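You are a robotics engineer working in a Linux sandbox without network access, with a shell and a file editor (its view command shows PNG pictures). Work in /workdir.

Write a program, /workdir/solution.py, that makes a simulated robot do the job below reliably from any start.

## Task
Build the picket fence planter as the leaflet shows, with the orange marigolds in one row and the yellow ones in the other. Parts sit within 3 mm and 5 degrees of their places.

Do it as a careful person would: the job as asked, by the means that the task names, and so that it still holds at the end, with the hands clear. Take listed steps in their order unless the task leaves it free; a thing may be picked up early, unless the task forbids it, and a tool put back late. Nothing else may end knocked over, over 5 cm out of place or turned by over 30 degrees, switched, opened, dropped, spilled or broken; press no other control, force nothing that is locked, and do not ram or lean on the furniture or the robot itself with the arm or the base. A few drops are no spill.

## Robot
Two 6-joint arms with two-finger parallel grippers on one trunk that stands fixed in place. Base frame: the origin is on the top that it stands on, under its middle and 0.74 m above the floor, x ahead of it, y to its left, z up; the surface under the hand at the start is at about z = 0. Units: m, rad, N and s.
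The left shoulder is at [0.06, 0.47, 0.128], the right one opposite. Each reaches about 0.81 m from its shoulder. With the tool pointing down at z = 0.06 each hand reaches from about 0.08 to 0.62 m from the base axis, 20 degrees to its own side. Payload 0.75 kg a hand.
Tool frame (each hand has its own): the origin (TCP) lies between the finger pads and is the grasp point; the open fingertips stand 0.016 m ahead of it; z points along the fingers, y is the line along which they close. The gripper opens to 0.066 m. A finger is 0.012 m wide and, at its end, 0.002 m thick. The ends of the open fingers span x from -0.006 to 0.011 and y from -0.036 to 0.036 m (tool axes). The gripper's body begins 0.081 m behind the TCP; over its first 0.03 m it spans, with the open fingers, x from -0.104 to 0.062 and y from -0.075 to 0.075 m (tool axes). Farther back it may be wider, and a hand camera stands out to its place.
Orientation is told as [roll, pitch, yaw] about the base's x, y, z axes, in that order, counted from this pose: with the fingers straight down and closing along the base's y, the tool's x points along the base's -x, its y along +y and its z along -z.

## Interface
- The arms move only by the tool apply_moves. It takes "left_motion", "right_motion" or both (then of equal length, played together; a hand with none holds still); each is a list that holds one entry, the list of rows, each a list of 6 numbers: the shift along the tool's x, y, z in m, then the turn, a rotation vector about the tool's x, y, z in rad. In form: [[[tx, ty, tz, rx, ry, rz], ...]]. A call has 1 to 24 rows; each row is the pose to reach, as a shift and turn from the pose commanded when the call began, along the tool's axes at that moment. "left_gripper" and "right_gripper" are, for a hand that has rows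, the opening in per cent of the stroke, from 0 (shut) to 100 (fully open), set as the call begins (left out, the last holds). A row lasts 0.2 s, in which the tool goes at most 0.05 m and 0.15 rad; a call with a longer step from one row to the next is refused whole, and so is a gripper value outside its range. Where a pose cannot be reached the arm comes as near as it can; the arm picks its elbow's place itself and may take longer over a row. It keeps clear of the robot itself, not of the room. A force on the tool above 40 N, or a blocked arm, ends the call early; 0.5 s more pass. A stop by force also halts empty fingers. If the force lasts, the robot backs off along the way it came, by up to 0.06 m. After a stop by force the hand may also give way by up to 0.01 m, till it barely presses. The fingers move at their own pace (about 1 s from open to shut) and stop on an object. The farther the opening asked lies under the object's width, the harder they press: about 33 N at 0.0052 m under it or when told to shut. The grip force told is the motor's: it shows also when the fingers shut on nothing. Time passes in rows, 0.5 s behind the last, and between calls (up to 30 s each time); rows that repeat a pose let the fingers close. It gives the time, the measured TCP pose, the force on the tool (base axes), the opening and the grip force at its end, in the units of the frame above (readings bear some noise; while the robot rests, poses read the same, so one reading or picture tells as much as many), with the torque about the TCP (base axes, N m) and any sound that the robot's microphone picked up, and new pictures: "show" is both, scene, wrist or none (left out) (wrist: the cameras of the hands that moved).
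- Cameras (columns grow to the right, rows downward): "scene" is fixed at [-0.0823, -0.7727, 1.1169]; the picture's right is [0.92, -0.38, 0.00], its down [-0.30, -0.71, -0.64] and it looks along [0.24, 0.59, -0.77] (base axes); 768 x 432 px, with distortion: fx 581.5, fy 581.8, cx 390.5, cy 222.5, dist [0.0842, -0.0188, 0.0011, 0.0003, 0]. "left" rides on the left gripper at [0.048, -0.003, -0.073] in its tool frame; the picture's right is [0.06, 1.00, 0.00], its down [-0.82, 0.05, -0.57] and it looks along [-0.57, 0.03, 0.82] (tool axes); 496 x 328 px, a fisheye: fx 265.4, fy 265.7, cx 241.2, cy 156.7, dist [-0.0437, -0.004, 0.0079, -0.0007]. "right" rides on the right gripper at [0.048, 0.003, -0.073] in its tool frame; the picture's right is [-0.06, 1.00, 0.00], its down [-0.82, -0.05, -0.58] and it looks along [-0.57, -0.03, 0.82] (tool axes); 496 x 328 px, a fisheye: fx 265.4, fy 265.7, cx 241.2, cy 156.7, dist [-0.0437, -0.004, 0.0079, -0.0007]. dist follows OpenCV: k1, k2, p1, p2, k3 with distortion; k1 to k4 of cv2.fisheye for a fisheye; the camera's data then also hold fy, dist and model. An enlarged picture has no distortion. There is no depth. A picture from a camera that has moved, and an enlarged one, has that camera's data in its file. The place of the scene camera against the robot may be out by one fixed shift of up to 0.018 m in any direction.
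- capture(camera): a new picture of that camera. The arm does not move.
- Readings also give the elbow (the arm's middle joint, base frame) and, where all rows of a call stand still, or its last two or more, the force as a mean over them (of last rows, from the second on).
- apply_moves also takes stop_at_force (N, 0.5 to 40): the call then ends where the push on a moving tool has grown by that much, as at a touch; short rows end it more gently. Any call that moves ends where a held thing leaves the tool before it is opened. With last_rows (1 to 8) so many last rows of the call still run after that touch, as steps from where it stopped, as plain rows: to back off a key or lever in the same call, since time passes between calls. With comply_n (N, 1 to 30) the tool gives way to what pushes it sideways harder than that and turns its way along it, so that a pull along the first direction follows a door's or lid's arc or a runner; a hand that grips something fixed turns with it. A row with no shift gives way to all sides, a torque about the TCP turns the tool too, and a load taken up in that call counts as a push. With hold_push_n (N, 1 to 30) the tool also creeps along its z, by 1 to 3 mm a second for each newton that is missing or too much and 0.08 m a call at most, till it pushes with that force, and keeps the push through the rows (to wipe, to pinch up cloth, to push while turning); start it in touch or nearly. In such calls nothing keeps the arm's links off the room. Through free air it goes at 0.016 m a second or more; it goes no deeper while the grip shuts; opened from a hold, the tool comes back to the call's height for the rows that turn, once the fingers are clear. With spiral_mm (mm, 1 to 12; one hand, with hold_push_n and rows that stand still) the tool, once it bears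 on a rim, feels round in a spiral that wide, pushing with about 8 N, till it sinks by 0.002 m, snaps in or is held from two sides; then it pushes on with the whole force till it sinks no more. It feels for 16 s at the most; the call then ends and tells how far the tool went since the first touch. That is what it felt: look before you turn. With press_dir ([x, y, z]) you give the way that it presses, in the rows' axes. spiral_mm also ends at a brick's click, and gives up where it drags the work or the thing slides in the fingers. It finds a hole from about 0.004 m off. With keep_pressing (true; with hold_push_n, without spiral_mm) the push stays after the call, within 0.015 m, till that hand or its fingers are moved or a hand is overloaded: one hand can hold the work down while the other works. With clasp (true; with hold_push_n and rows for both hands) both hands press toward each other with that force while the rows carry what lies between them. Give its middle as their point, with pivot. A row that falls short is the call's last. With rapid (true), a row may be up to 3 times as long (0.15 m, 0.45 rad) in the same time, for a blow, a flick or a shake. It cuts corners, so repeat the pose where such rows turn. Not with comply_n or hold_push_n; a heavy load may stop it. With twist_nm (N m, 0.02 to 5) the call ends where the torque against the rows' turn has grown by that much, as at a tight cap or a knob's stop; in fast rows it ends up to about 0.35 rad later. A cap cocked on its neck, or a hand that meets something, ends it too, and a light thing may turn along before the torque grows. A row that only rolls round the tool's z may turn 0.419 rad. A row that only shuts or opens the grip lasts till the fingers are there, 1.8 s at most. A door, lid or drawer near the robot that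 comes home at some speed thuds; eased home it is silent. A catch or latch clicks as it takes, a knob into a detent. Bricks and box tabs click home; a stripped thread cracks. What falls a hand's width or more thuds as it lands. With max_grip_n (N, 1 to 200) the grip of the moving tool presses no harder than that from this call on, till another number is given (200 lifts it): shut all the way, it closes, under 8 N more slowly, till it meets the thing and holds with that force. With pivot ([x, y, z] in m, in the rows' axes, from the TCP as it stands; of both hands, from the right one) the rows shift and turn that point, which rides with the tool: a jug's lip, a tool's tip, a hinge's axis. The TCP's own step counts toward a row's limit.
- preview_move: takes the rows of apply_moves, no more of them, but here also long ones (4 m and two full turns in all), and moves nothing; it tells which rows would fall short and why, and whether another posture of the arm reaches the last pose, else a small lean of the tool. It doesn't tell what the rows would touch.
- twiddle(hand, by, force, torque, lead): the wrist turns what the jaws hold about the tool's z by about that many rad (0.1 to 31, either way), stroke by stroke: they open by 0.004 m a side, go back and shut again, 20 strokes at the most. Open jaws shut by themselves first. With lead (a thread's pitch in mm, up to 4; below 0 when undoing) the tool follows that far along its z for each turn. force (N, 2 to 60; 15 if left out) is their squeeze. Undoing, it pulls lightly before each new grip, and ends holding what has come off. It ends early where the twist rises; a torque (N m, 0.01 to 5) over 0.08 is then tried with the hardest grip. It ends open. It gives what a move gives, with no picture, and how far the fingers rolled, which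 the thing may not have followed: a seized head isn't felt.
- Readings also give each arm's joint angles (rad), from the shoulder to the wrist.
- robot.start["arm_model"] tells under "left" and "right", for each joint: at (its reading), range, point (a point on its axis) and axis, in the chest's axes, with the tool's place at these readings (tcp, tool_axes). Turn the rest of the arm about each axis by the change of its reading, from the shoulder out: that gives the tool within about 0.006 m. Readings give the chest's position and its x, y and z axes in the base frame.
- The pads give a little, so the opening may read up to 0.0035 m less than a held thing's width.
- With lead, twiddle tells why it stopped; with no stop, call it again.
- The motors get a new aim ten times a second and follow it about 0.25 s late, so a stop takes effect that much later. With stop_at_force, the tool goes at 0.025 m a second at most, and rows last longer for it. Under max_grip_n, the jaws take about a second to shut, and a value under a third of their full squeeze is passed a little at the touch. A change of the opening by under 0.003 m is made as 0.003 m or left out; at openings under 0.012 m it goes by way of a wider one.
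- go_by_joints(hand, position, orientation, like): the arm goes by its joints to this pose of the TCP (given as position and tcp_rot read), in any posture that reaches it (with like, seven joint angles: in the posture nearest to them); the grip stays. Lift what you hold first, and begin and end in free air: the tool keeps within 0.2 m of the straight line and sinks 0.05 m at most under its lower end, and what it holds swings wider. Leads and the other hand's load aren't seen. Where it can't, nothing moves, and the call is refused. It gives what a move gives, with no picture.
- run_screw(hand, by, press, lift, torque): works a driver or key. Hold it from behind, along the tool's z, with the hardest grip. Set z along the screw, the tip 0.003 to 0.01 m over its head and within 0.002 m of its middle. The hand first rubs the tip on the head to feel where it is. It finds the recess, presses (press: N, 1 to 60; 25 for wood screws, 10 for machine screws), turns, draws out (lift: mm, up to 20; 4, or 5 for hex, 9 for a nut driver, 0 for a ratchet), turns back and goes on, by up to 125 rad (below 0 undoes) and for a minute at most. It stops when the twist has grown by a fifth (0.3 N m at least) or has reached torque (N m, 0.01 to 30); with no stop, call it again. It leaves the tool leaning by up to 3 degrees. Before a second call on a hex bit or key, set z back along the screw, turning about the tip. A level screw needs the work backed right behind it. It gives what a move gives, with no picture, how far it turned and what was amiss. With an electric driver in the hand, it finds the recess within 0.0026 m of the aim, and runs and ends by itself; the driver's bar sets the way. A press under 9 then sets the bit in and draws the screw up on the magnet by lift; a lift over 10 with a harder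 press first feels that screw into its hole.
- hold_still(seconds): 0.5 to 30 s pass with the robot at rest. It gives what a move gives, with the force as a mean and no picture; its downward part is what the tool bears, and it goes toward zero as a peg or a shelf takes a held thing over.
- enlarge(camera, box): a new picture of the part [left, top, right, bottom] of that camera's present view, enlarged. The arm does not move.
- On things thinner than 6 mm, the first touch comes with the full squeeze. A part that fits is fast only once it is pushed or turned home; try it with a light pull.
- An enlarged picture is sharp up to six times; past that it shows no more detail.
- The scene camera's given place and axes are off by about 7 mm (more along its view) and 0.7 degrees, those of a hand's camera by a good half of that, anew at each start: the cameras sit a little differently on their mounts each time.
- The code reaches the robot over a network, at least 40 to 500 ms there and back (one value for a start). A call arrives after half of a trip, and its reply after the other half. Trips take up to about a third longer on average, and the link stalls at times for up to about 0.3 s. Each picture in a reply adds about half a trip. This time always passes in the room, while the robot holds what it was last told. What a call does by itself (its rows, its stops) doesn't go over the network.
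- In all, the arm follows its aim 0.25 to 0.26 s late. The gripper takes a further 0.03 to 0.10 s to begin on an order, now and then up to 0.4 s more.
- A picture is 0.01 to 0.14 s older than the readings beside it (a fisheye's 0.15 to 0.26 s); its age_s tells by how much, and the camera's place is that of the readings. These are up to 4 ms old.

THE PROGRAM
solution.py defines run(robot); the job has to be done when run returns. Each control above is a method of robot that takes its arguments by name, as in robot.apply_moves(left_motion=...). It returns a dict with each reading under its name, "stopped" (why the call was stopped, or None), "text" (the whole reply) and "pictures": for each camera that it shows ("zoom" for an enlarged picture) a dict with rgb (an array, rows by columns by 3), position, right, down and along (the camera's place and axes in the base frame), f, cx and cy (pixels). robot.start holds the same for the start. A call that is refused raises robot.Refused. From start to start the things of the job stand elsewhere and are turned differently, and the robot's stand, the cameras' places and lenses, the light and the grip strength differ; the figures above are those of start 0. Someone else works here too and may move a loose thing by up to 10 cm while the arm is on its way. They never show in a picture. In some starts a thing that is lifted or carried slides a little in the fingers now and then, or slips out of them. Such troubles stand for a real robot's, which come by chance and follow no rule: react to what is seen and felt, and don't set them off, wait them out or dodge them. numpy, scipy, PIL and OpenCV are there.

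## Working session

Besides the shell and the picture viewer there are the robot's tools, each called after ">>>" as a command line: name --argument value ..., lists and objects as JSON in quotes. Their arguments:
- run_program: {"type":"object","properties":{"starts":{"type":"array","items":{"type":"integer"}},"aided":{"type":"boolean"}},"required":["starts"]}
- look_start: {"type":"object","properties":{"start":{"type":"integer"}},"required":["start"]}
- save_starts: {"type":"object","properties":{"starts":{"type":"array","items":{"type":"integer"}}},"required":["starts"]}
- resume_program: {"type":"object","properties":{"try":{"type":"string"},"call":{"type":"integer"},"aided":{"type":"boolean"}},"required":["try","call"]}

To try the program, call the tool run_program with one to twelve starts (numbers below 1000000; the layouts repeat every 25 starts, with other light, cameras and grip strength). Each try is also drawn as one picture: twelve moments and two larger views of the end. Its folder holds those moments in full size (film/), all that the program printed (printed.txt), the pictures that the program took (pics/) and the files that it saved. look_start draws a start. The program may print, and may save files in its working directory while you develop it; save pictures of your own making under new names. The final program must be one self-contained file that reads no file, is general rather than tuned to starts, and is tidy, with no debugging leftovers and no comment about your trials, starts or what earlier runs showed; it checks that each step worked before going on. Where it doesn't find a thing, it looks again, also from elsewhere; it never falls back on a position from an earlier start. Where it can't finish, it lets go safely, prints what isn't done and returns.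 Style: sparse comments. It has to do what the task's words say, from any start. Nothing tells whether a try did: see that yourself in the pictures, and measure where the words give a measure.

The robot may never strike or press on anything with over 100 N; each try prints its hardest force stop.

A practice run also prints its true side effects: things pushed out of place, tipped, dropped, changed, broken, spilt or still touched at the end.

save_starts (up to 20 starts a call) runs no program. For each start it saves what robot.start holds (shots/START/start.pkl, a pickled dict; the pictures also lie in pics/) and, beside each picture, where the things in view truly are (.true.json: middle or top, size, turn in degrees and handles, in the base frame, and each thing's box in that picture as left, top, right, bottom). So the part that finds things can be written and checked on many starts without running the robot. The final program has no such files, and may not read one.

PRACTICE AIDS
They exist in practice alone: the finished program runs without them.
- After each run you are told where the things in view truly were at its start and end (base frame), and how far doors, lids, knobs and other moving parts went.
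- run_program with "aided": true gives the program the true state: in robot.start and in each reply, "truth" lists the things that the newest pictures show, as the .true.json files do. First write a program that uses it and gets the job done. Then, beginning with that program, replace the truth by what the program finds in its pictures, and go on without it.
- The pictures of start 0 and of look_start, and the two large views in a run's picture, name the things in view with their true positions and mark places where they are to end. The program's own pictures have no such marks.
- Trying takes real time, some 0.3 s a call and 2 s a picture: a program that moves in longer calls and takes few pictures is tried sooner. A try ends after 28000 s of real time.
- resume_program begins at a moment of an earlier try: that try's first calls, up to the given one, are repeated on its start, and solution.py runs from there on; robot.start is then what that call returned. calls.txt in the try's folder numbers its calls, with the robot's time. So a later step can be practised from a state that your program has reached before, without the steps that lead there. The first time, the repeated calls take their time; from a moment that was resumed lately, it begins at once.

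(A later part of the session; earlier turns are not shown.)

```bash
cd /workdir && cat src/c_parts.py src/g_plan.py
```

```text
# ---------------------------------------------------------------- the kit and the hands

HOLE_RADIUS = 3 * MM
PLATE, POST, BLOCK_TOP, FINGERTIP = 12 * MM, 70 * MM, 36 * MM, 16 * MM
STROKE = 66 * MM
GENTLE = 15
HOLES = [side * vec(x, 17.5, 0) * MM + BLOCK_TOP * EZ for side in (1, -1) for x in (62.5, 12.5, -37.5)]
Grip = namedtuple("Grip", "pose width loose opening cost force", defaults=(200,))
Kind = namedtuple("Kind", "name shape hull patches grips turns rests", defaults=((), (), (), ()))
HALF_TURNS = [flat(0, 0, 0), flat(0, 0, PI)]


class Stalk(Shape):
    """A flower, turned about z, with the tip of its stem at the origin."""
    STEM = 2.45
    CALYX = [(-39, STEM), (-33.5, 5.8), (-25.5, 7.2)]
    HEAD = [(-25.5, 7.2), (-23.7, 13.8), (-19, 17), (-14, 18.2), (-9, 17), (-5, 14), (-1.8, 9.3), (0, 3)]
    BALL = vec(18.2, 18.2, 13.5) * MM

    def __init__(self, colour, length, flatten=1.0):
        stem = np.array([(0, 0.7), (4, self.STEM), (length + self.CALYX[0][0], self.STEM)])
        parts = [stem, np.add(self.CALYX, (length, 0)), np.add(self.HEAD, (length, 0))]
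        super().__init__([turned(part) for part in parts])
        self.colour, self.neck, self.heart = colour, stem[-1, 0] * MM, (length - 13.5) * MM
        rings = []
        for part, step, rough in zip(parts, (2.5, 1.5), (0, 0.2)):
            for a, b in zip(part, part[1:]):
                slope = np.arctan2(*(b - a)[::-1])
                rings += [(*p * MM, slope, rough * MM, side) for side in (1, -1)
                          for p in np.linspace(a, b, 3 + int(norm(b - a) / step))[1:-1]]
        self.rings, self.scale = np.array(rings), vec(1, flatten, 1)
        if flatten == 1:
            self.gripped = Stalk(colour, length, 0.75)

    def outline(self, eye):
        eye = eye / self.scale
        z, r, slope, rough, side = self.rings.T[..., None]
        cosine = (r + np.tan(slope) * (eye[2] - z)) / (np.hypot(*eye[:2]) + 1e-9)
        a = np.arctan2(eye[1], eye[0]) + side * np.arccos(np.clip(cosine, -1, 1))
        out = np.hstack([np.cos(a), np.sin(a), 0 * a])
        far = (eye - self.heart * EZ) / self.BALL
        rim = circle(48) @ frame(far, vec(0.31, 0.57, 0.76)).T
        points = np.vstack([out * r + z * EZ, self.heart * EZ + unit(rim + far / (far @ far)) * self.BALL])
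        along = np.vstack([side * (out * np.sin(slope) + np.cos(slope) * EZ), unit(cross(far, rim) * self.BALL)])
        seen = np.append(np.abs(cosine) < 1, [True] * len(rim)) & ~self.hides(eye, points, -0.3 * MM)
        return points[seen] * self.scale, unit(along[seen] * self.scale), np.append(rough, [0.7 * MM] * len(rim))[seen]

    def likeness(self, view, line, inward, rough):
        """How well the colours on both sides of an edge suit the flower."""
        petals = view.mask(self.colour)
        head = sample(petals, line + 2 * inward) * (1 - 0.85 * sample(petals, line - 4 * inward))
        return np.where(rough > 0.5 * MM, head, 0.4 + 0.6 * sample(view.mask("green"), line + 2 * inward))


class Fingertips(Shape):
    """The edges of the fingertips that the hand's own camera sees against the table."""
    LINES = [((-5, 0, 16), (5, 0, 16)), ((-5, 0, 16), (-19.5, 4.1, -24)), ((5, 2, 16), (10.9, 15.4, -14))]

    def __init__(self, gap):
        ends = np.vstack(mirrored([np.array(self.LINES) * MM + (gap / 2 - 0.1 * MM) * EY], x=(1,)))
        self.points = np.vstack([np.linspace(a, b, 16)[1:-1] for a, b in ends])
        self.along = np.repeat(unit(ends[:, 1] - ends[:, 0]), 14, axis=0)

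    def outline(self, eye):
        return self.points, self.along, np.zeros(len(self.points))


def finger_solids(gap_mm):
    middle = ((-24, 15.5), (5, 25), -35)
    finger = [stack((5, (0, 2), 16), middle), stack(middle, ((-31, 25), (6, 28), -48), ((-24, 19), (6, 28), -78))]
    return mirrored([solid + gap_mm / 2 * EY for solid in finger], x=(1,))


PALM = [slab((-25, 20), 76, (-106, -77)), slab((18, 60), 13, (-103, -72)), slab((-43, 27), 31, (-225, -95)),
        slab((-120, -40), 25, (-150, -100))]
FOREARM = Shape([slab(33, 38, (-35, 320))])
UPPER_ARM = Shape([slab(55, 50, (0, 330))])
ARM_FOOT = Shape([slab((-130, 105), 105, (0, 25)), slab((-130, 65), 65, (0, 165))])
POLE = Shape([turned([(0, 52), (55, 52)]), stack((32, 32, 55), ((-260, 0), 45, 620))])


@cache
def fingers_shape(gap_mm):
    return Shape(finger_solids(gap_mm))


@cache
def hand_shape(gap_mm):
    return Shape(finger_solids(gap_mm) + PALM)


@cache
def hand_skin(gap_mm):
    """Points on the hand, with the extra berth that each is given."""
    solids = finger_solids(gap_mm)
    skins = [Shape(part).skin(step * MM) for part, step in ((solids[:2], 3.5), (solids[2:], 8), (PALM, 13))]
    return np.vstack(skins), np.repeat(vec(0, 2, 5) * MM, [len(skin) for skin in skins])


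def top_grips(spots, gaps):
    """Grips across an upright part, with the fingertips at (x, z) and the hand leaning along it."""
    return [Grip(pose(vec(x, 0, z) * MM, rot(EY * lean * DEG) @ DOWN) @ roll @ pose(-FINGERTIP * EZ),
                 *vec(*gaps) * MM, abs(x) / 60 + (lean / 60) ** 2)
            for x, z in spots for lean in range(-60, 61, 15) for roll in HALF_TURNS]


def side_grips(x, z, gaps):
    """Grips across the height of a part that lies on its side."""
    return [Grip(pose(vec(end, -3, z) * MM, rot(EZ * lean * DEG) @ rot(EX * PI / 2)) @ roll @ pose(-FINGERTIP * EZ),
                 *vec(*gaps) * MM, 1.5 + (lean / 30) ** 2) for end in (x, -x) for lean in (-15, 0, 15) for roll in HALF_TURNS]


def box_rests(hull):
    return [pose(), pose(hull.high[1] * EZ, rot(EX * PI / 2))]


def flower_kind(colour, length):
    shape = Stalk(colour, length)

    def grip(at, lean, roll, gaps, cost):
        T = pose(at * EZ, rot(EY * (90 + lean) * DEG)) @ roll @ pose((6 * MM - FINGERTIP) * EZ)
        return Grip(T, *vec(*gaps) * MM, cost + (lean / 50) ** 2, GENTLE)

    grips = [grip(shape.neck - below * MM, lean, roll, (4.5, 20, 18), below / 60)
             for below in (7, 13, 20, 30, 44, 58, 72, 86) if shape.neck > (below + 12) * MM
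             for lean in (-35, -20, -7, 7, 20, 35) for roll in HALF_TURNS]
    head = Shape([shape.solids[-1] / MM])
    grips = [g for g in grips if head.distance(place(g.pose, hand_skin(4)[0])).min() > 1.5 * MM]
    grips += [grip(shape.heart, lean, roll, (30, 44, 50), 1.0) for lean in (-35, -15, 7, 30, 55) for roll in HALF_TURNS]
    tilt = np.arcsin(16 * MM / shape.heart)
    rest = pose(2 * MM * EZ, rot(EY * (PI / 2 - tilt)))
    return Kind(colour + " marigold", shape, shape, (), grips, [flat(0, 0, k * PI / 12) for k in range(24)],
                [shifted(rest, -shape.neck * EX)])


def panel_kind(name, pickets, half):
    xs = (np.arange(pickets) - (pickets - 1) / 2) * 18.7
    span = xs[-1] + 7
    picket = np.vstack([slab(7, 3.45, (0, 60)), [(0, 3.45, 70), (0, -3.45, 70)]])
    shape = Shape([picket + x * EX for x in xs] + mirrored([slab((half - 8, half), 2, (0, 52))], y=(1,))
                  + [slab(half - 8, 2, z) for z in ((10, 18), (35, 43))])
    hull = Shape([stack((span, 3.5, (0, 60)), (span - 7, 3.5, 70)), slab(half, 2, (0, 52))])
    patches = [("white", [slab(span, 4, z)]) for z in (35, 55)]
    grips = top_grips([(x, z) for x in xs for z in (44, 52)], (6.9, 15, 20)) + side_grips(half - 2, 26, (52, 64, 66))
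    return Kind(name + " panel", shape, hull, patches, grips, HALF_TURNS, box_rests(hull))


def holder_kind(name, half):
    ridges = mirrored([slab(half, y, (8, 20)) for y in ((12, 23.4), (32.5, 44))], x=(1,))
    shape = Shape([slab(half, 44, (0, 8))] + ridges)
    return Kind(name + " panel holder", shape, shape, [("wood", [slab(half, 44, 16)])])


def base_kind():
    def column(x, y, inset_x, inset_y):
        return stack((x, y, (12, 67)), (np.add(x, inset_x), np.add(y, inset_y), 70)) + (87, 42, 0)

    low, high, none = (1.4, 0), (0, -1.4), (0, 0)
    post = [column((-3.2, 8), (-3.2, 8), low, low), column((-8, -3.2), (2.55, 8), none, low),
            column((2.55, 8), (-8, -3.2), low, none), column((-8, -2.55), (-8, -2.55), high, high)]
    ribs = (mirrored([stack((60, (28.6, 31.6), (12, 13)), (60, (30, 31.6), 15))], x=(1,))
            + mirrored([stack(((75.6, 78.6), 20, (12, 13)), ((77, 78.6), 20, 15))], y=(1,)))
    plate = [slab(99.6, 54.6, (0, 12))]
    return Kind("base", Shape(plate + mirrored(post) + ribs), Shape(plate + POST_BOXES),
                [("wood", [slab(100, 55, 12)]), ("white", mirrored([slab((79, 95), (34, 50), 62)]))])


def box_kind(name, colour, x, y, z, holes=(), grips=()):
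    shape = Shape([slab(x, y, (0, z))], holes)
    return Kind(name, shape, shape, [(colour, [slab(x, y, z)])], grips, HALF_TURNS, box_rests(shape))


POST_BOXES = mirrored([slab((79, 95), (34, 50), (12, 70))])
POSTS = Shape(POST_BOXES)
BASE = base_kind()
BLOCK = box_kind("stem block", "green", 75, 28, 36, HOLES,
                 top_grips([(x, 15) for x in range(-45, 46, 15)], (56, 64, 66)) + side_grips(35, 18, (36, 50, 56)))
STAND = box_kind("flower stand", "wood", 100, 25, 40)
CARTON = box_kind("carton", "wood", 100, 70, 110)
LONG, SHORT = panel_kind("long", 8, 83.5), panel_kind("short", 3, 38.5)
LONG_HOLDER, SHORT_HOLDER = holder_kind("long", 78.5), holder_kind("short", 33.5)
ORANGE, YELLOW = flower_kind("orange", 140), flower_kind("yellow", 110)
FENCE = Shape([slab(91, 46, (12, 82))])
BLOOMS = Shape([slab(81, 36, (95, 152))])
EASEL = Shape([stack((210, 97, 0), (210, (37, 39), 265))])
LEAFLET = Kind("leaflet", EASEL, EASEL, [("white", [slab(210, (-97, 0), 0)]), ("table", [slab(210, (-120, -100), 0)])]
               + [("table", [slab(x, (-97, -20), 0)]) for x in ((215, 240), (-240, -215))])


# ---------------------------------------------------------------- choosing grips

Seat = namedtuple("Seat", "parent local entry hover stops")
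Placing = namedtuple("Placing", "cost seat local stop")
Pick = namedtuple("Pick", "cost arm part grip turn")
Meeting = namedtuple("Meeting", "cost q grip turn")
NO_WAY = Placing(np.inf, None, None, None)
BACK_OFF = 50 * MM
HAND_OVER = 2.5


def backed(T, by):
    return T @ pose(-by * EZ)


def sits(part, seat):
    off, feet = nearest(inv(seat.parent.pose @ seat.local) @ part.pose, part.kind.turns, pose()), part.kind.hull.feet
    return norm(place(off, feet) - feet, axis=1).max() < 3 * MM and off[2, 2] > np.cos(5.5 * DEG)


def strain(room, stations, floor=0.0):
    """The cost of passing through stations, each a tool pose and an opening; infinite if barred."""
    arm, postures, space = room.arm, [], FAR
    for T, _ in stations:
        postures.append(arm.solve(T))
        if postures[-1] is None or np.abs(postures[-1] - postures[0]).max() > 1.2:
            return np.inf
    for T, gap in stations:
        space = min(space, room.hand(T, gap, floor))
        if space < 0.8 * MM:
            return np.inf
    if any(room.forearm(q) < 6 * MM for q in postures):
        return np.inf
    return 4 * max(0.3 - min(map(arm.ease, postures)), 0) + 2 * max(1 - space / (4.5 * MM), 0)


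class Planner:
    """Finds ways for one kind of part into its seats, with hand-overs where one arm cannot do it all."""

    def __init__(self, scene, kind, seats=(), coming=(), skip=()):
        self.scene, self.kind, self.seats, self.coming = scene, kind, seats, coming
        self.rooms = {arm: Room(scene, arm, skip, True, coming) for arm in scene.arms}
        self.known = {}

    def recall(self, work, arm, grip, *more):
        key = work.__name__, arm, grip.pose.tobytes(), more
            self.known[key] = work(arm, grip, *more)

    def try_seat(self, arm, grip, seat, local):
        home = seat.parent.pose @ local @ grip.pose
        best = NO_WAY
        if arm.solve(shifted(home, seat.hover * EZ)) is not None:
            for stop, extra in seat.stops:
                T, loose = shifted(home, stop * EZ), grip.loose
                if extra < best.cost:
                    cost = extra + strain(self.rooms[arm], [
                        (T, loose), (T, grip.width), (backed(T, 20 * MM), loose), (backed(T, BACK_OFF), loose),
                        (shifted(home, (stop + seat.hover) / 2 * EZ), loose), (shifted(home, seat.hover * EZ), loose)])
                    best = min(best, Placing(cost, seat, local, stop), key=lambda p: p.cost)
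        return best

    def placing(self, arm, grip):
        return min((self.try_seat(arm, grip, seat, seat.local @ turn) for seat in self.seats for turn in self.kind.turns),
                   key=lambda p: p.cost)

    def offers(self, arm, grip):
        """Postures in which the arm holds the part out to the other one."""
        middle, rolls, postures = place(inv(grip.pose), self.kind.hull.middle), range(0, 360, 45), []
        for spot, yaw, pitch, roll in itertools.product(((0.26, 0, 0.26), (0.33, 0, 0.28)), (40, 65, 90, 115), (25, 45, 65), rolls):
            R = rot(EZ * -arm.side * yaw * DEG) @ rot(EY * -pitch * DEG) @ DOWN @ rot(EZ * roll * DEG)
            postures.append(arm.solve(pose(spot - R @ middle, R), 0.2))
        return sorted((q for q in postures if q is not None), key=lambda q: -arm.ease(q))

    def meeting(self, arm, held, grip):
        taker, (points, berth) = self.scene.other(arm), hand_skin(round(grip.opening / MM))
        for turn in self.kind.turns:
            relative = inv(held.pose) @ turn @ grip.pose
            if norm(place(relative, FINGERTIP * EZ) - FINGERTIP * EZ) < 17 * MM:
                continue
            offers = [q for q in self.recall(self.offers, arm, held) if taker.solve(arm.tool(q) @ relative, 0.2) is not None]
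            if offers and all((hand_shape(round(gap / MM)).distance(place(backed(relative, by), points)) - berth).min() > 5 * MM
                              for gap in (held.width, held.loose) for by in (0, BACK_OFF / 2)):
                for q in offers:
                    given, taken = arm.tool(q), arm.tool(q) @ relative
                    if all(strain(self.rooms[who], [(T, STROKE), (backed(T, BACK_OFF), STROKE)]) < 0.5
                           for who, T in ((arm, given), (taker, taken))):
                        return q, turn
        return None

    def hand_over(self, arm, held, more):
        """The best hand-over after which the part gets home with so many more of them at most."""
        taker = self.scene.other(arm)
        costs = [grip.cost + self.onward(taker, grip, more) + (arm.load.reluctance(taker, grip) if arm.load else 0)
                 for grip in self.kind.grips]
        for cost, grip in sorted(zip(costs, self.kind.grips), key=lambda pair: pair[0])[:30]:
            met = self.meeting(arm, held, grip) if cost < np.inf else None
            if met:
                return Meeting(cost + HAND_OVER, met[0], grip, met[1])
        return Meeting(np.inf, None, None, None)

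    def onward(self, arm, grip, hand_overs):
        if not self.seats:
            return 0.0
        cost = self.recall(self.placing, arm, grip).cost
        if hand_overs and cost > HAND_OVER + 0.5:
            cost = min(cost, self.recall(self.hand_over, arm, grip, hand_overs - 1).cost)
        return cost

    def picks(self, part, arm):
        room = Room(self.scene, arm, [part], True, self.coming)
        for grip in self.kind.grips:
            options = []
            for turn in self.kind.turns:
                T = part.pose @ turn @ grip.pose
                if T[2, 2] < -0.3 and abs(T[2, 1]) < 0.75:
                    stations = [(backed(T, by), grip.opening) for by in (0, 20 * MM, BACK_OFF)]
                    stations += [(T, grip.width), (shifted(T, BACK_OFF * EZ), grip.width)]
                    cost = grip.cost + part.reluctance(arm, grip) + 3 * abs(T[2, 1]) + strain(room, stations, -2 * MM)
                    options.append(Pick(cost, arm, part, grip, turn))
            yield from sorted((p for p in options if p.cost < np.inf), key=lambda p: p.cost)[:1]

    def pick(self, parts):
        picks = sorted((p for part in parts for arm in self.scene.arms for p in self.picks(part, arm)), key=lambda p: p.cost)
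        best, least = None, np.inf
        for hand_overs in range(3):
            for pick in picks:
                if pick.cost + hand_overs * (HAND_OVER + 0.5) + 0.2 < least:
                    total = pick.cost + self.onward(pick.arm, pick.grip, hand_overs)
                    if total < least:
                        best, least = pick._replace(cost=total), total
        return best


class Planting:
    """Chooses the rows and the order of the holes so that no flower bars the way for a later one."""
    KINDS = (ORANGE, YELLOW)
    LAYOUTS = [frozenset((hole, (hole // 3 + swap) % 2) for hole in range(6)) for swap in (0, 1)]

    def __init__(self, scene):
        stops = [(BLOCK_TOP - depth * MM, cost) for depth, cost in ((28, 0), (20, 0.2), (15, 0.7), (11, 1.6))]
        self.scene = scene
        self.seats = [Seat(scene.block, pose(hole - BLOCK_TOP * EZ), BLOCK_TOP, BLOCK_TOP + 48 * MM, stops) for hole in HOLES]

    @cache
    def effort(self, hole, colour, planted):
        scene, kind = self.scene, self.KINDS[colour]
        coming = [(self.KINDS[c].hull, scene.block.pose @ self.seats[h].local) for h, c in planted]
        planner = Planner(scene, kind, [self.seats[hole]], coming, scene.flowers)
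        costs = []
        for arm in scene.arms:
            costs.append(9.0)
            for grip in sorted(kind.grips, key=lambda g: g.cost):
                if grip.pose[2, 2] < 0 and grip.cost + 0.5 < costs[-1]:
                    costs[-1] = min(costs[-1], grip.cost + planner.placing(arm, grip).cost)
        return min(costs) + 0.3 * min(max(costs), 4)

    def choices(self, planted, layout):
        """The flowers that may come next, each with the least effort to finish after it."""
        wanted = layout - planted
        return [(self.effort(*step, planted) + min(self.choices(planted | {step}, layout), default=[0])[0], step)
                for step in wanted if step[1] == min(colour for _, colour in wanted)]

    def next(self):
        """The kind of flower that is due and its holes; None when all are in."""
        standing = {(hole, self.KINDS[1] is flower.kind) for hole, seat in enumerate(self.seats)
                    for flower in self.scene.flowers if flower.known and sits(flower, seat)}
        most = max(len(layout & standing) for layout in self.LAYOUTS)
        choices = sorted(choice for layout in self.LAYOUTS if len(layout & standing) == most
                         for choice in self.choices(layout & standing, layout))
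        if not choices:
            return None
        holes = {hole for effort, (hole, _) in choices if effort < choices[0][0] + 0.6}
        return self.KINDS[choices[0][1][1]], [self.seats[hole] for hole in sorted(holes)]


def clear_seats(scene, arm):
    """Free places on the table where the arm can lay its load down; the roomiest first."""
    kind, held, room = arm.load.kind, inv(arm.load.local), Room(scene, arm, alone=True)
    rest = min(kind.rests, key=lambda T: min((T @ turn @ held)[2, 2] for turn in kind.turns))
    spots = [(arm.chain.shoulder * (1, 1, 0) + out * heading(-arm.side * yaw * DEG), -arm.side * yaw * DEG)
             for out in (0.36, 0.4, 0.32, 0.44, 0.28, 0.48) for yaw in range(-10, 100, 8)]
    for berth, turn in itertools.product((50, 35, 20), (0, 0.8, -0.8, 1.6, -1.6)):
        for spot, yaw in spots:
            T = flat(*spot[:2], yaw + turn)
            if (abs(spot[1]) < 0.5 and norm(spot - scene.base.pose[:3, 3]) > 0.22
                    and room.around(place(T @ rest, kind.hull.skin(12 * MM)), berth * MM, -1) > 0):
                yield Seat(Spot(T), rest, 0, BACK_OFF, [(3 * MM, 0)])
```

```bash
cd /workdir && cat src/d_arm.py src/f_motion.py; cat dev/t64.py
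```

```text
# ---------------------------------------------------------------- arms

class Trouble(Exception):
    """A step did not go as planned."""


class Arm:
    """One arm. Its readings are taken to true poses by a mounting, joint offsets and a camera mount."""
    SPREAD = np.r_[[8 * MM] * 3, [0.012] * 3, [0.012] * 3, [0.06] * 3, [6 * MM] * 3, [0.02] * 3]
    TRIM = vec(0, -6, 8, 0, -14, 0) * 1e-3
    STIFFNESS = vec(90, 140)
    EAGER = vec(0.3, 5, 2.5, 0.3, 0.3, 0.3)

    def __init__(self, call, start, name):
        self.call, self.name = call, name
        self.side = 1 if name == "left" else -1
        self.chain = Chain(start["arm_model"][name], np.round(start["chest position"], 3))
        self.load = self.grip = self.haven = None
        self.read(start)
        self.command = pose(self.reading[:3, 3], DOWN)
        self.trim, self.adrift, self.setbacks = self.TRIM, False, 0
        self.friction = np.array([(1.5, 18, 9, 1.5, 2.5, 1.5), (1.5, 11, 7, 1.5, 2.5, 1.5)]) * 1e-3
        view = View(start["pictures"][name])
        self.cast, self.lens = view.table_colour(), view
        self.told_mount = inv(self.reading) @ view.told
        self.eye = shifted(self.told_mount, -2.6 * MM * EX)
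        self.calibrate(np.zeros(18))

    def read(self, reply):
        turn = Rotation.from_euler("xyz", reply[self.name + "_tcp_rot"]).as_matrix()
        self.reading = pose(reply[self.name + "_position"], turn @ DOWN)
        self.gap, self.joints = reply[self.name + "_finger_gap"], list(reply[self.name + "_joint angles"])
        self.q = self.chain.inverse(self.reading)
        elbow, wrist, _ = self.chain.links(self.q)
        torques = cross(np.array(reply[self.name + "_wrist_force"]), wrist - [self.chain.shoulder, elbow])
        self.windup = np.r_[0, torques @ heading(self.q[0] + PI / 2) / self.STIFFNESS, 0, 0, 0]

    def calibrate(self, errors):
        self.errors, self.offsets = errors, errors[6:12]
        self.stand = pose(self.chain.shoulder) @ twist(errors[:6]) @ pose(-self.chain.shoulder)
        self.mount = self.told_mount @ twist(errors[12:])
        self.to_tool = self.mount @ inv(self.eye)
        self.undo = inv(self.stand), inv(self.to_tool)

    def tool(self, q):
        return self.stand @ self.chain.forward(q + self.offsets) @ self.to_tool

    @property
    def pose(self):
        return self.tool(self.q)

    def limbs(self, q):
        """Poses of the foot, the upper arm, the forearm and the tool."""
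        elbow, wrist, flange = self.chain.links(q + self.offsets)
        shoulder, across = self.chain.shoulder, heading(q[0] + PI / 2)
        limbs = [flat(*shoulder[:2], 0), pose(shoulder, frame(elbow - shoulder, across)),
                 pose(elbow, frame(wrist - elbow, across)), flange @ self.to_tool]
        return [self.stand @ limb for limb in limbs]

    def bodies(self):
        return list(zip((ARM_FOOT, UPPER_ARM, FOREARM, hand_shape(round(self.gap / MM))), self.limbs(self.q)))

    def ease(self, q):
        """How far a posture is from the joint limits and from the singular ones."""
        low, high = self.chain.limits.T
        return min((q - low).min(), (high - q).min(), q[2] - self.chain.crook - 0.3, q[4] - 0.22,
                   5 * (self.chain.overhang(q) - 0.08))

    def solve(self, T, ease=0.06):
        q = self.chain.inverse(self.undo[0] @ T @ self.undo[1]) - self.offsets
        return q if self.ease(q) > ease else None

    def play(self, postures, **options):
        poses = [self.chain.forward(q) for q in postures]
        for first in range(0, len(poses), 24):
            batch = poses[first:first + 24]
            rows = [untwist(inv(self.command) @ T).tolist() for T in batch]
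            reply = self.call("apply_moves", **{self.name + "_motion": [rows]}, **options)
            self.command = batch[-1]
            if reply["stopped"] or "out of reach" in reply["text"]:
                self.command, self.adrift = self.reading, True
                raise Trouble(f"the {self.name} arm stopped: {reply['stopped'] or 'out of reach'}")

    def follow(self, corners, pace=1.0, rest=0):
        postures = [self.chain.inverse(self.command)]
        for corner in corners:
            count, longest = 1, 1
            while longest >= 1:
                count = int(np.ceil(count * longest))
                line = np.linspace(postures[-1], corner, count + 1)
                poses = [self.chain.forward(q) for q in line]
                steps = np.array([untwist(inv(a) @ b) for a, b in zip(poses, poses[1:])])
                longest = max(norm(steps[:, :3], axis=1).max() / 0.045, norm(steps[:, 3:], axis=1).max() / 0.14,
                              np.abs(line[1] - line[0]).max() / 0.2) / pace
            postures += list(line[1:])
        self.play(postures[1:] + postures[-1:] * rest)

    def travel(self, route):
        self.trim, self.haven = self.TRIM, None
        self.follow([q + self.trim for q in route], pace=0.75 if self.load else 1.0, rest=1)
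        self.haven = self.pose

    def realign(self):
        """After a stop the commanded pose is not known; a move to a stated pose sets it again."""
        angles = Rotation.from_matrix(self.command[:3, :3] @ DOWN).as_euler("xyz")
        reply = self.call("go_by_joints", hand=self.name, position=self.command[:3, 3].tolist(),
                          orientation=angles.tolist(), like=self.joints)
        self.adrift = bool(reply["stopped"])

    def steer(self, T, free=True):
        """A short move that leans against the joints' friction, which it learns in free air."""
        goal, before = self.solve(T, ease=0.0), self.q
        if goal is None:
            raise Trouble(f"the {self.name} arm cannot reach on")
        aim = goal + self.trim + np.clip((goal - before) * self.EAGER, -self.friction[0], self.friction[1])
        self.follow([aim], 0.3, int(norm(T[:3, 3] - self.pose[:3, 3]) > 8 * MM))
        self.trim = np.clip(self.trim + 0.5 * (aim - self.q - self.windup - self.trim), -0.06, 0.06)
        for joint in (1, 2) * free:
            way = np.sign(goal[joint] - before[joint])
            excess = np.clip(way * self.windup[joint], 0.003, 0.03) - self.friction[int(way > 0), joint]
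            if excess > 0 or way * (self.q - before)[joint] > 0.005:
                self.friction[int(way > 0), joint] += 0.25 * excess

    def miss(self, T, points):
        return place(self.pose, points) - place(T, points)

    def settle(self, T, points=(FINGERTIP * EZ,), within=1.0 * MM, tries=6, free=True):
        for _ in range(tries):
            if norm(self.miss(T, points) * (1, 1, 0.4), axis=1).max() < within:
                break
            self.steer(T, free)

    def glide(self, T, step=12 * MM, start=None, free=True):
        start = self.pose if start is None else start
        count = int(np.ceil(norm(T[:3, 3] - start[:3, 3]) / step))
        for k in range(count):
            self.steer(blend(start, T, (k + 1) / count), free)

    def withdraw(self, T):
        self.haven = T
        self.glide(T, free=False)

    def relax(self):
        self.follow([self.q + self.trim])

    def jaws(self, opening, force=200):
        options = {self.name + "_gripper": float(np.clip(100 * opening / STROKE, 0, 100)), "max_grip_n": force}
        self.play([self.chain.inverse(self.command)] * (1 if opening else 3), **options)

    def holds(self, grip):
        return 0.7 * grip.width - 2.2 * MM < self.gap < 1.2 * grip.width + 2 * MM

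    def picture(self, points=None):
        """The whole view, or the part of it that holds the points."""
        if points is not None:
            pixels = self.lens.project(place(inv(self.pose @ self.eye), points))
            half = np.clip(np.ptp(pixels, axis=0).max() / 2 + 14, 45, self.lens.size[1] / 2)
            middle = np.clip((pixels.min(axis=0) + pixels.max(axis=0)) / 2, half, self.lens.size - half)
            box = [int(v) for v in (*(middle - half), *(middle + half))]
            return View(self.call("enlarge", camera=self.name, box=box)["pictures"]["zoom"], self.cast)
        return View(self.call("capture", camera=self.name)["pictures"][self.name], self.cast)


# ---------------------------------------------------------------- free space

FAR = 30 * MM
LEVERS = vec(0.6, 0.6, 0.45, 0.2, 0.25, 0.12)
UNSEEN = Shape([slab(1000, 1000, (-10, 150)), stack(((460, 1000), 1000, 0), ((580, 1000), 1000, 280))])
WALL = Shape([slab((0, 500), 1000, (0, 1500))])


class Room:
    """The obstacles as one arm meets them."""

    def __init__(self, scene, arm, skip=(), alone=False, coming=()):
        self.arm = arm
        bodies = [(t.kind.hull, t.pose) for t in scene.things if t.known and t not in skip and t.parent is not arm]
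        bodies += [*coming, (POLE, pose()), arm.bodies()[0]] + scene.other(arm).bodies()[:1 if alone else 4]
        if scene.leaflet.known:
            bodies.append((WALL, pose((scene.leaflet.pose[0, 3] + 0.11) * EX)))
        else:
            bodies.append((UNSEEN, pose()))
        self.bodies = [(shape, inv(T)) for shape, T in bodies]

    def around(self, points, berth=0.0, floor=0.0):
        """The distance from the points to the nearest obstacle, up to FAR."""
        berth = np.broadcast_to(berth, len(points))
        room = min(FAR, (points[:, 2] - berth).min() - floor)
        middle = (points.min(axis=0) + points.max(axis=0)) / 2
        radius = norm(points - middle, axis=1).max() + berth.max()
        for shape, back in self.bodies:
            centre = place(back, middle)
            if room > 0 and norm(centre - np.clip(centre, shape.low, shape.high)) < radius + room:
                local = place(back, points)
                near = np.all(np.maximum(shape.low - local, local - shape.high) < (room + berth)[:, None], axis=1)
                if near.any():
                    room = min(room, (shape.distance(local[near]) - berth[near]).min())
        return room

    def hand(self, T, gap, floor=0.0):
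        points, berth = hand_skin(round(gap / MM))
        return self.around(place(T, points), berth, floor)

    def forearm(self, q):
        _, _, forearm, tool = self.arm.limbs(q)
        own = FOREARM.distance(place(inv(forearm) @ tool, np.vstack([PALM[0], PALM[3]]) * MM)).min()
        return min(self.around(place(forearm, FOREARM.skin(30 * MM)), 5 * MM), 3 * own)

    def posture(self, q):
        arm, T = self.arm, self.arm.tool(q)
        room = min(self.hand(T, arm.gap), self.forearm(q))
        if arm.load:
            room = min(room, self.around(place(T @ arm.load.local, arm.load.kind.hull.skin(8 * MM))))
        return room

    def route(self, goal, effort):
        """Corners of a free way through joint space, or None."""
        arm, start = self.arm, self.arm.q
        ends = [(q, self.posture(q) - 2 * MM) for q in (start, goal)]
        least_ease = min(0, arm.ease(start) - 0.02)

        def length(a, b):
            return norm((b - a) * LEVERS)

        def free(a, b, berth=22 * MM):
            line = rng.permutation(np.linspace(a, b, 2 + int(length(a, b) / berth))[1:])
            return all(arm.ease(q) > least_ease for q in line) and all(
                self.posture(q) > min(berth, *(room + 0.1 * length(q, end) for end, room in ends)) for q in line)

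        for lift in np.outer((0, 0.15, 0.3, 0.5), np.eye(6)[1]):
            for vias in ([start - lift], [goal - lift], [start - lift, goal - lift]) if lift.any() else [[]]:
                if all(free(a, b) for a, b in zip([start] + vias, vias + [goal])):
                    return vias + [goal]
        trees = [[[start]], [[goal]]]
        for _ in range(effort):
            trees.reverse()
            aim = rng.choice([start, goal, (start + goal) / 2]) + rng.normal(size=6) * 0.5 + vec(0, -0.4, 0.1, 0, 0, 0)
            path = min(trees[0], key=lambda p: length(p[-1], aim))
            path = path[:rng.integers(len(path)) + 1] if rng.random() < 0.3 else path
            q = path[-1] + (aim - path[-1]) * min(1, rng.uniform(0.02, 0.2) / length(path[-1], aim))
            if free(path[-1], q, 15 * MM):
                trees[0].append(path + [q])
                rest = min(trees[1], key=lambda p: length(p[-1], q))
                if free(q, rest[-1], 15 * MM):
                    corners = (path + [q] + rest[::-1])[::1 if path[0] is start else -1]
                    for k in range(len(corners) - 2, 0, -1):
                        if free(corners[k - 1], corners[k + 1]):
                            del corners[k]
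                    return corners[1:]
        return None


def gaze(arm, eye, target, radius, roll, aside):
    """The tool pose that shows a ball around the target as far above the fingertips as it can."""
    ahead, up = unit(target - eye), np.clip(0.6 - radius / norm(target - eye), 0.08, 0.3)
    return pose(eye, frame(ahead, cross(EZ, ahead)) @ rot(EZ * roll) @ rot(EY * aside) @ rot(EX * -up)) @ inv(arm.eye)


def vantages(scene, arm, groups, skip, earlier, distance):
    """Postures that have each group of points in sight, at an angle to the earlier looks; best first."""
    groups = [group[::1 + len(group) // 50] for group in groups]
    points, room = np.vstack(groups), Room(scene, arm)
    weights = np.concatenate([np.full(len(group), weight / len(group)) for group, weight in zip(groups, (3, 2))])
    target, radius = (points.min(axis=0) + points.max(axis=0)) / 2, 0.4 * norm(np.ptp(points, axis=0))
    blockers = [(shape, T, 3 * MM) for shape, T, *_ in scene.blockers(skip) + scene.other(arm).bodies()]
    before = [unit((look.arm.tool(look.q) @ look.arm.eye)[:3, 3] - target) for look in earlier]
    extents, axes = np.linalg.eigh(np.cov(groups[0].T) + MM ** 2 * np.eye(3))
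    options = []
    for yaw, rise, stretch in itertools.product(np.arange(24) * PI / 12, np.arange(20, 86, 13) * DEG, (0.8, 1, 1.25, 1.6)):
        out = heading(yaw) * np.cos(rise) + EZ * np.sin(rise)
        eye = target + out * distance * stretch
        postures = (arm.solve(gaze(arm, eye, target, radius, roll, aside), 0.12)
                    for roll, aside in ((0, 0), (0.7, 0), (-0.7, 0), (0, 0.4), (0, -0.4), (1.5, 0), (-1.5, 0)))
        q = next((q for q in postures if q is not None), None) if norm(eye - arm.chain.shoulder) < 0.73 else None
        if q is not None:
            tool = arm.tool(q)
            seen = in_sight(Sight(arm.lens, tool @ arm.eye, [(fingers_shape(66), tool, MM)] + blockers), points)
            fresh = min([np.arccos(np.clip(out @ b, -1, 1)) for b in before] + [1.0])
            along = (out @ axes) ** 2
            broadside = np.sqrt(1 - along @ extents / extents.sum()) + 2 * min(np.sqrt(along @ (extents[0] / extents)), 0.5)
            merit = weights @ seen + 1.5 * fresh + broadside - abs(np.log(stretch)) - 0.05 * norm(q - arm.q)
            options.append((merit + rng.normal() * 0.05, q))
    options.sort(key=lambda option: -option[0])
    return (q for _, q in options if room.posture(q) > 25 * MM)
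from st import *
sc=restore('/workdir/runs/021_start64','end.pkl')
sc=restore('/workdir/runs/019_start39','end.pkl') if 0 else sc
sc0=restore('/workdir/runs/021_start64','state.pkl')
for f,g in zip(sc.flowers,sc0.flowers):
    if not f.known: f.put(g.pose);F=f
print(F.pose[:3,3],F.pose[:3,2])
for a in sc.arms:
    room=Room(sc,a,[F],True);best={}
    for g in ORANGE.grips:
        for turn in ORANGE.turns:
            T=F.pose@turn@g.pose
            if T[2,2]<-.3 and abs(T[2,1])<.75:
                st=[(backed(T,by),g.opening) for by in (0,.02,.05)]+[(T,g.width),(shifted(T,.05*EZ),g.width)]
                e=min(a.ease(a.chain.inverse(a.undo[0]@X@a.undo[1])-a.offsets) for X,_ in st)
                sp=[room.hand(X,gap,-.002) for X,gap in st];k=round(place(g.pose,(FINGERTIP-.006)*EZ)[2]*1000)
                if e>.06 and min(sp)>best.get(k,(-9,))[0]: best[k]=(min(sp),round(e,2),T[:3,2].round(2),(np.array(sp)*1000).round(1))
    for k,v in best.items(): print(a.name,k,v[1:])
```

```bash
cd /workdir && cat src/e_scene.py
```

```text
# ---------------------------------------------------------------- what is where

Look = namedtuple("Look", "arm q view gap other_q other_bodies")
Mark = namedtuple("Mark", "arm q spot seen weight")
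ON_TABLE = vec(5 * MM, 5 * MM, 0.5 * MM, 0.003, 0.003, 0.05)
CELL = 4 * MM
GRID = np.stack(np.meshgrid(np.arange(-0.1, 0.9, CELL), np.arange(-0.8, 0.64, CELL), [0], indexing="ij"), -1)[:, :, 0]


class Spot:
    """A place where a thing rests."""

    def __init__(self, T):
        self.pose = T


class Thing:
    """A thing at a spot, in a hand or on another thing."""

    def __init__(self, kind, parent=None, local=None):
        self.kind, self.parent, self.local = kind, parent, local
        self.last, self.tried = None, []

    @property
    def known(self):
        return self.parent is not None and getattr(self.parent, "known", True)

    @property
    def pose(self):
        return self.parent.pose @ self.local

    def put(self, T, parent=None):
        self.parent = parent or Spot(T)
        self.local = inv(self.parent.pose) @ T

    def forget(self):
        if self.known:
            self.last = self.pose
        self.parent = None

    def reluctance(self, arm, grip):
        """An extra cost for the arms and grips that were tried on it before."""
        return sum(0.3 + 0.5 * (old is grip) for who, old in self.tried if who is arm)

    def points(self, step=12 * MM):
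        return place(self.pose, self.kind.hull.skin(step))


def level(T):
    return flat(T[0, 3], T[1, 3], yaw_of(T))


def stalk_pose(shape, heart, axis):
    return pose(heart - shape.heart * axis, frame(axis, vec(1e-4, 0, -1)))


class Scene:
    """The things on the table and the calibration of both arms, from the hands' pictures."""

    def __init__(self, robot):
        self.robot = robot
        self.arms = [Arm(self.call, robot.start, name) for name in ("left", "right")]
        self.base, self.block, self.leaflet, self.carton = map(Thing, (BASE, BLOCK, LEAFLET, CARTON))
        self.stands = [Thing(STAND), Thing(STAND)]
        self.holders = [Thing(LONG_HOLDER), Thing(SHORT_HOLDER)]
        self.panels = [Thing(kind, holder, pose(vec(0, y, 8) * MM))
                       for kind, holder in zip((LONG, SHORT), self.holders) for y in (28, -28)]
        self.flowers = [Thing(kind) for kind in (ORANGE, YELLOW) for _ in range(3)]
        self.things = [self.block, self.leaflet, self.base, *self.holders, *self.stands, self.carton,
                       *self.panels, *self.flowers]
        self.parts = [self.block, *self.panels, *self.flowers]
        self.marks = []

    def call(self, control, **arguments):
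        try:
            reply = getattr(self.robot, control)(**arguments)
        except self.robot.Refused as refusal:
            raise Trouble(f"{control} was refused: {refusal}") from refusal
        if "left_position" in reply:
            for arm in self.arms:
                arm.read(reply)
        return reply

    def other(self, arm):
        return self.arms[arm is self.arms[0]]

    def look(self, arm, points=None):
        view, other = arm.picture(points), self.other(arm)
        return Look(arm, arm.chain.inverse(view.told @ inv(arm.told_mount)), view, arm.gap, other.q, other.bodies())

    def blockers(self, skip):
        return [(t.kind.hull, t.pose, 0.8 * MM) for t in self.things if t.known and t not in skip]

    def white_things(self):
        return [(POSTS if t is self.base else t.kind.hull, t.pose, 3 * MM) for t in (self.base, self.leaflet, *self.panels) if t.known]

    def sight(self, look, skip, camera=None):
        camera = look.arm.tool(look.q) @ look.arm.eye if camera is None else camera
        robot = [(fingers_shape(round(look.gap / MM)), camera @ inv(look.arm.eye)), *look.other_bodies]
        return Sight(look.view, camera, [(*body, 1.5 * MM) for body in robot] + self.blockers(skip))

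    def mark(self, look, thing, fit):
        """Takes a thing at rest as a landmark."""
        seen = inv(look.arm.tool(look.q) @ look.arm.eye) @ fit.pose
        A = adjoint(inv(seen))
        jitter = A @ np.diag(np.repeat([0.2 * MM, 0.0006], 3) ** 2) @ A.T + np.diag(np.repeat([0.1 * MM, 0.001], 3) ** 2)
        self.marks.append(Mark(look.arm, look.q, thing.parent, seen, fit.info @ np.linalg.inv(np.eye(6) + jitter @ fit.info)))

    def adjust(self, rounds=1):
        """Fits the arms' errors and the landmarks' places to all the marks; returns how well each agrees."""
        spots = list(dict.fromkeys(mark.spot for mark in self.marks))
        stiff = np.diag(np.r_[Arm.SPREAD, Arm.SPREAD, np.ones(3 * len(spots))] ** -2)
        weights = np.array([mark.weight for mark in self.marks])
        for _ in range(rounds):
            J, miss = np.zeros((len(self.marks), 6, len(stiff))), np.zeros((len(self.marks), 6))
            for k, (arm, q, spot, seen, _) in enumerate(self.marks):
                flange = arm.chain.forward(q + arm.offsets)
                back = inv(flange @ arm.mount @ seen)
                first, place_at = 18 * self.arms.index(arm), 36 + 3 * spots.index(spot)
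                J[k, :, first:first + 18] = np.hstack([
                    adjoint(back @ pose(arm.chain.shoulder)),
                    adjoint(back @ pose(flange[:3, 3])) @ arm.chain.jacobian(q + arm.offsets), adjoint(inv(seen))])
                J[k, [0, 1, 5], place_at + np.arange(3)] = -1
                miss[k] = untwist(back @ inv(arm.stand) @ spot.pose)
            errors = np.r_[self.arms[0].errors, self.arms[1].errors, np.zeros(3 * len(spots))]
            trust = np.ones(len(J))
            for power in (0.5, 0.5, 0.5, 0.5, 1, 1, 1, 1):
                weighted = ((weights * trust[:, None, None]) @ J).reshape(-1, len(stiff)).T
                step = np.linalg.solve(weighted @ J.reshape(-1, len(stiff)) + stiff, weighted @ miss.ravel() - stiff @ errors)
                left = miss - J @ step
                trust = (1 + np.einsum("ki,kij,kj->k", left, weights, left) / 20) ** -power
            for arm, new in zip(self.arms, (errors + step)[:36].reshape(2, 18)):
                arm.calibrate(new)
            for spot, move in zip(spots, step[36:].reshape(-1, 3)):
                spot.pose = spot.pose @ flat(*move)
        return trust

    def spot_block(self, look):
        """Finds the block by its colour in one picture, which needs no calibration."""
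        sight, fits = self.sight(look, self.things), []
        eye = sight.camera[:3, 3]
        for blob in look.view.blobs("green", 1 + 2 * int(look.view.f / 70)):
            rays = look.view.rays(blob) @ sight.camera[:3, :3].T
            if rays[:, 2].max() > -0.35 or not look.view.inside(blob).all():
                continue
            outline = eye + rays * (BLOCK_TOP / 2 - eye[2]) / rays[:, 2:]
            (x, y), sides, angle = cv2.minAreaRect((outline[:, :2] / MM).astype(np.float32))
            if 120 < max(sides) < 230 and 45 < min(sides) < 125:
                guess = flat(x * MM, y * MM, (angle + 90 * (sides[1] > sides[0])) * DEG)
                if self.block.known:
                    guess = nearest(guess, HALF_TURNS, self.block.pose)
                fit = fit_edges([sight], BLOCK.shape, guess, vec(6 * MM, 6 * MM, 12 * MM, 0.06, 0.06, 0.08), 20 * MM)
                fits.append(fit_edges([sight], BLOCK.shape, fit.pose, (8 * MM, 0.05)))
        fit = max(fits, key=lambda f: f.share * f.count, default=None)
        if fit is None or fit.share < 0.6 or fit.count < 160:
            return False
        if not self.block.known:
            self.block.put(level(fit.pose))
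        self.mark(look, self.block, fit)
        self.adjust(3)
        return True


def nearest(T, turns, goal):
    return min((T @ turn for turn in turns), key=lambda option: norm(option[:3, :3] - goal[:3, :3]))


class Survey:
    """Finds things in a set of overview pictures."""

    def __init__(self, scene, looks, ignored=()):
        self.scene, self.looks, self.plans = scene, looks, {}
        self.sights = [scene.sight(look, scene.things) for look in looks]
        self.clear = [self.clear_pixels(sight._replace(blockers=[*sight.blockers, *ignored])) for sight in self.sights]

    @staticmethod
    def clear_pixels(sight):
        width, height = sight.view.size.astype(int)
        pixels = np.stack(np.meshgrid(np.arange(1.5, width, 4), np.arange(1.5, height, 4)), axis=-1)
        seen = in_sight(sight, place(sight.camera, sight.view.rays(pixels.reshape(-1, 2))))
        return cv2.resize(seen.reshape(pixels.shape[:2]).astype(np.float32), (width, height))

    def plan(self, colour, z):
        """From above: the share of the pictures that show this colour at the height z."""
        if (colour, z) not in self.plans:
            total = np.zeros((*GRID.shape[:2], 2), np.float32)
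            for sight, clear in zip(self.sights, self.clear):
                points = place(inv(sight.camera), GRID + z * EZ)
                both = sample(np.dstack([sight.view.mask(colour) * clear, clear]), sight.view.project(points))
                total += both * ((sight.camera[2, 3] - z) / norm(points, axis=2, keepdims=True)) ** 2
            self.plans[colour, z] = total[..., 0] / (total[..., 1] + 0.1)
        return self.plans[colour, z]

    def places(self, patches, yaws):
        """The likeliest places of a thing with these patches of colour."""
        radius = 5 + int(max(norm(p[:, :2], axis=1).max() for _, group in patches for p in group) * MM / CELL)
        scores = []
        for yaw in yaws:
            layers = []
            for colour, group in patches:
                stamp = np.zeros((2 * radius + 1,) * 2, np.uint8)
                for patch in group:
                    corners = place(flat(0, 0, yaw), patch)[:, 1::-1] * MM / CELL + radius
                    cv2.fillConvexPoly(stamp, cv2.convexHull(np.rint(corners * 16).astype(np.int32)), 1, shift=4)
                rim = cv2.dilate(stamp, np.ones((7, 7))) - stamp
                kernel = stamp / stamp.sum() - (colour != "table") * 0.8 * rim / rim.sum()
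                layers.append(cv2.filter2D(self.plan(colour, round(group[0][0, 2]) * MM), -1, kernel))
            scores.append(np.prod(np.maximum(layers, 0), axis=0) ** (1 / len(layers)))
        best, turn = np.max(scores, axis=0), np.argmax(scores, axis=0)
        peaks = np.argwhere((best == ndimage.maximum_filter(best, 9)) & (best > 0.12))
        peaks = sorted(map(tuple, peaks), key=lambda cell: -best[cell])[:6]
        return [(best[cell], flat(*GRID[cell][:2], yaws[turn[cell]])) for cell in peaks]

    def fit(self, thing, *search):
        sights = [self.scene.sight(look, [thing]) for look in self.looks]
        points = thing.points(25 * MM)
        sights.sort(key=lambda s: -in_sight(s, points).mean() / norm(s.camera[:3, 3] - points.mean(axis=0)))
        return fit_edges(sights[:5], thing.kind.shape, thing.pose, *search)

    def taken(self, thing):
        others = [t for t in self.scene.things if t.known and thing not in (t, t.parent)]
        middle = place(thing.pose, [4 * MM * EZ])
        return any(t.kind.hull.distance(place(inv(t.pose), middle))[0] < 0 for t in others)

    def find(self, thing):
        riders = [t for t in self.scene.things if t.parent is thing]
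        patches = list(thing.kind.patches) + [(colour, [place(t.local, p * MM) / MM for p in group])
                                              for t in riders for colour, group in t.kind.patches[-1:]]
        found = []
        span = PI if thing.kind is LEAFLET else PI / 2
        for score, T in self.places(patches, np.arange(-span, span, 5 * DEG) + (0 if thing.last is None else yaw_of(thing.last))):
            thing.put(T)
            if not self.taken(thing) and score > 0.75 * max([f[1] for f in found], default=0):
                fit = self.fit(thing, ON_TABLE * 1.5, 18 * MM)
                found.append((fit.share + score, score, level(fit.pose)))
        merit, score, T = max(found, key=lambda f: f[0], default=(0, 0, None))
        thing.parent = None
        if merit > (score + 0.5 if thing.kind.grips else 0.6):
            thing.put(T)

    def attitudes(self, part):
        """Poses of any attitude in which a part fills the space that shows its colour; the likeliest first."""
        hull, step = part.kind.hull, vec(CELL, CELL, 6 * MM)
        volume = np.dstack([self.plan(part.kind.patches[0][0], k * step[2]) for k in range(18)])
        volume *= np.exp(-(norm(GRID - part.last[:3, 3] * (1, 1, 0), axis=2, keepdims=True) / 0.4) ** 2)
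        half = (hull.high - hull.low) / 2
        inner, outer = rng.uniform(-1, 1, (2, 150, 3)) * np.array([half, half + 14 * MM * (half > 10 * MM)])[:, None]
        outer = outer[(np.abs(outer) > half + 3 * MM).any(axis=1)]

        def cells(middles, turns, points):
            spots = middles[:, None] + points @ turns.inv().as_matrix()
            return tuple(np.clip(np.rint((spots - GRID[0, 0]) / step).astype(int), 0, np.array(volume.shape) - 1).T)

        for _ in range(3):
            weights = volume.ravel().astype(float) ** 6 + 1e-12
            seeds = np.unravel_index(rng.choice(volume.size, 4000, p=weights / weights.sum()), volume.shape)
            middles = GRID[0, 0] + np.transpose(seeds) * step
            turns = Rotation.from_euler("xyz", rng.uniform(-1, 1, (4000, 3)) * (PI, 0.5, PI))
            for size in np.geomspace(1, 0.1, 10):
                sunk = np.maximum(np.abs(turns.as_matrix()[:, 2]) @ half - middles[:, 2] - 2 * MM, 0)
                score = volume[cells(middles, turns, inner)].mean(axis=0) - volume[cells(middles, turns, outer)].mean(axis=0)
                best = np.argsort(20 * sunk - score)[:50].repeat(30)
                jumps = size * rng.normal(size=(len(best), 6)) * (np.arange(len(best)) % 30 > 0)[:, None]
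                middles, turns = middles[best] + 12 * MM * jumps[:, :3], turns[best] * Rotation.from_rotvec(0.25 * jumps[:, 3:])
            yield pose(middles[0], turns[0].as_matrix())
            volume[cells(middles, turns, inner)] = 0

    def find_fallen(self, part):
        """Finds a panel or the block, however it lies."""
        pivot, fits = pose(part.kind.hull.middle), []
        for T in self.attitudes(part):
            for roll, slide in itertools.product(np.arange(0, 2 * PI, PI / 2 if part.kind is BLOCK else PI), (0, 10, -10)):
                part.put(T @ pose(slide * MM * EX, rot(EX * roll)) @ inv(pivot))
                for spread, reach in ((vec(5 * MM, 4 * MM, 5 * MM, 0.15, 0.05, 0.05), 15 * MM), ((2 * MM, 0.03), 6 * MM)):
                    fit = self.fit(part, spread, reach, pivot)
                    part.put(fit.pose)
                if fit.share > 0.42 and fit.count > 200 and not self.taken(part):
                    fits.append(fit)
            if any(fit.share > 0.55 for fit in fits):
                break
        part.parent = None
        if fits:
            part.put(max(fits, key=lambda f: f.share * f.count ** 0.3).pose)

    def hearts(self, colour):
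        """Places where the sight lines of flower heads meet, the best supported first."""
        lines = []
        for sight in self.sights:
            for blob in sight.view.blobs(colour, 3):
                centre, radius = cv2.minEnclosingCircle(blob)
                if radius > 3.5:
                    lines.append((sight.camera[:3, 3], sight.camera[:3, :3] @ sight.view.rays(centre), radius / sight.view.f))
        if not lines:
            return
        eyes, rays, sizes = map(np.array, zip(*lines))
        across = np.eye(3) - rays[:, :, None] * rays[:, None]

        def meet(index):
            low = 0.002 * np.outer(EZ, EZ)
            return np.linalg.solve(across[index].sum(axis=0) + low,
                                   np.einsum("kij,kj->i", across[index], eyes[index]) + low @ EZ * 17 * MM)

        points = np.array([meet([i, j]) for i in range(len(eyes)) for j in range(i + 1)])
        offsets = points[(points[:, 2] > 5 * MM) & (points[:, 2] < 0.2)][:, None] - eyes
        miss, radii = norm(cross(offsets, rays), axis=2), np.sum(offsets * rays, axis=2) * sizes
        support = np.exp(-0.5 * (miss / (4 * MM)) ** 2) * (radii > 9 * MM) * (radii < 32 * MM)
        while support.size and support.sum(axis=1).max() > 0.5:
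            best = support.sum(axis=1).argmax()
            yield meet(np.flatnonzero(support[best] >= 0.3 * support[best].max()))
            support[:, miss[best] < 12 * MM] = 0
            support[best] = 0

    @cached_property
    def thin_green(self):
        return [thin_green(sight.view, 9) for sight in self.sights]

    def stem_axis(self, flower, heart):
        shape = flower.kind.shape
        axes = np.array([heading(yaw) * np.cos(rise) + EZ * np.sin(rise) for rise in np.arange(-88, 90, 4) * DEG
                         for yaw in np.arange(0, 2 * PI, 2.5 * DEG / np.cos(rise))])
        axes = axes[heart[2] - shape.heart * axes[:, 2] > -5 * MM]
        points = heart - axes[:, None] * np.linspace(0.025, shape.heart - 5 * MM, 10)[:, None]
        green, count = 0, 0.3
        for look, image, unhidden in zip(self.looks, self.thin_green, self.clear):
            sight = self.scene.sight(look, [flower])
            if in_sight(sight, heart[None])[0]:
                pixels = sight.view.project(place(inv(sight.camera), points))
                clear = sample(unhidden, pixels)
                green, count = green + sample(image, pixels) * clear, count + clear
        return axes[np.sqrt(green / count + np.zeros(points.shape[:2])).mean(axis=1).argmax()]

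    def find_flowers(self, kind, least_share):
        for heart in self.hearts(kind.shape.colour):
            flower = next((f for f in self.scene.flowers if f.kind is kind and not f.known), None)
            if flower is None:
                break
            if any(shape.distance(place(inv(T), heart[None]))[0] < 6 * MM for shape, T, _ in self.scene.blockers([])):
                continue
            flower.put(stalk_pose(kind.shape, heart, self.stem_axis(flower, heart)))
            fit = self.fit(flower, (5 * MM, 0.06), 12 * MM)
            flower.parent = None
            if fit.share > least_share:
                flower.put(pose(fit.pose[:3, 3], frame(fit.pose[:3, 2], -EZ)))


def thin_green(view, width):
    red, blue, _ = view.chroma
    green = np.clip(-blue - 1.5 * red, 0, None) * (red < 0.22)
    ridge = cv2.morphologyEx(green.astype(np.float32), cv2.MORPH_TOPHAT, np.ones((width, width)))
    return cv2.GaussianBlur(np.clip(ridge / 0.2 - 0.25, 0, 1), (0, 0), 1)
```

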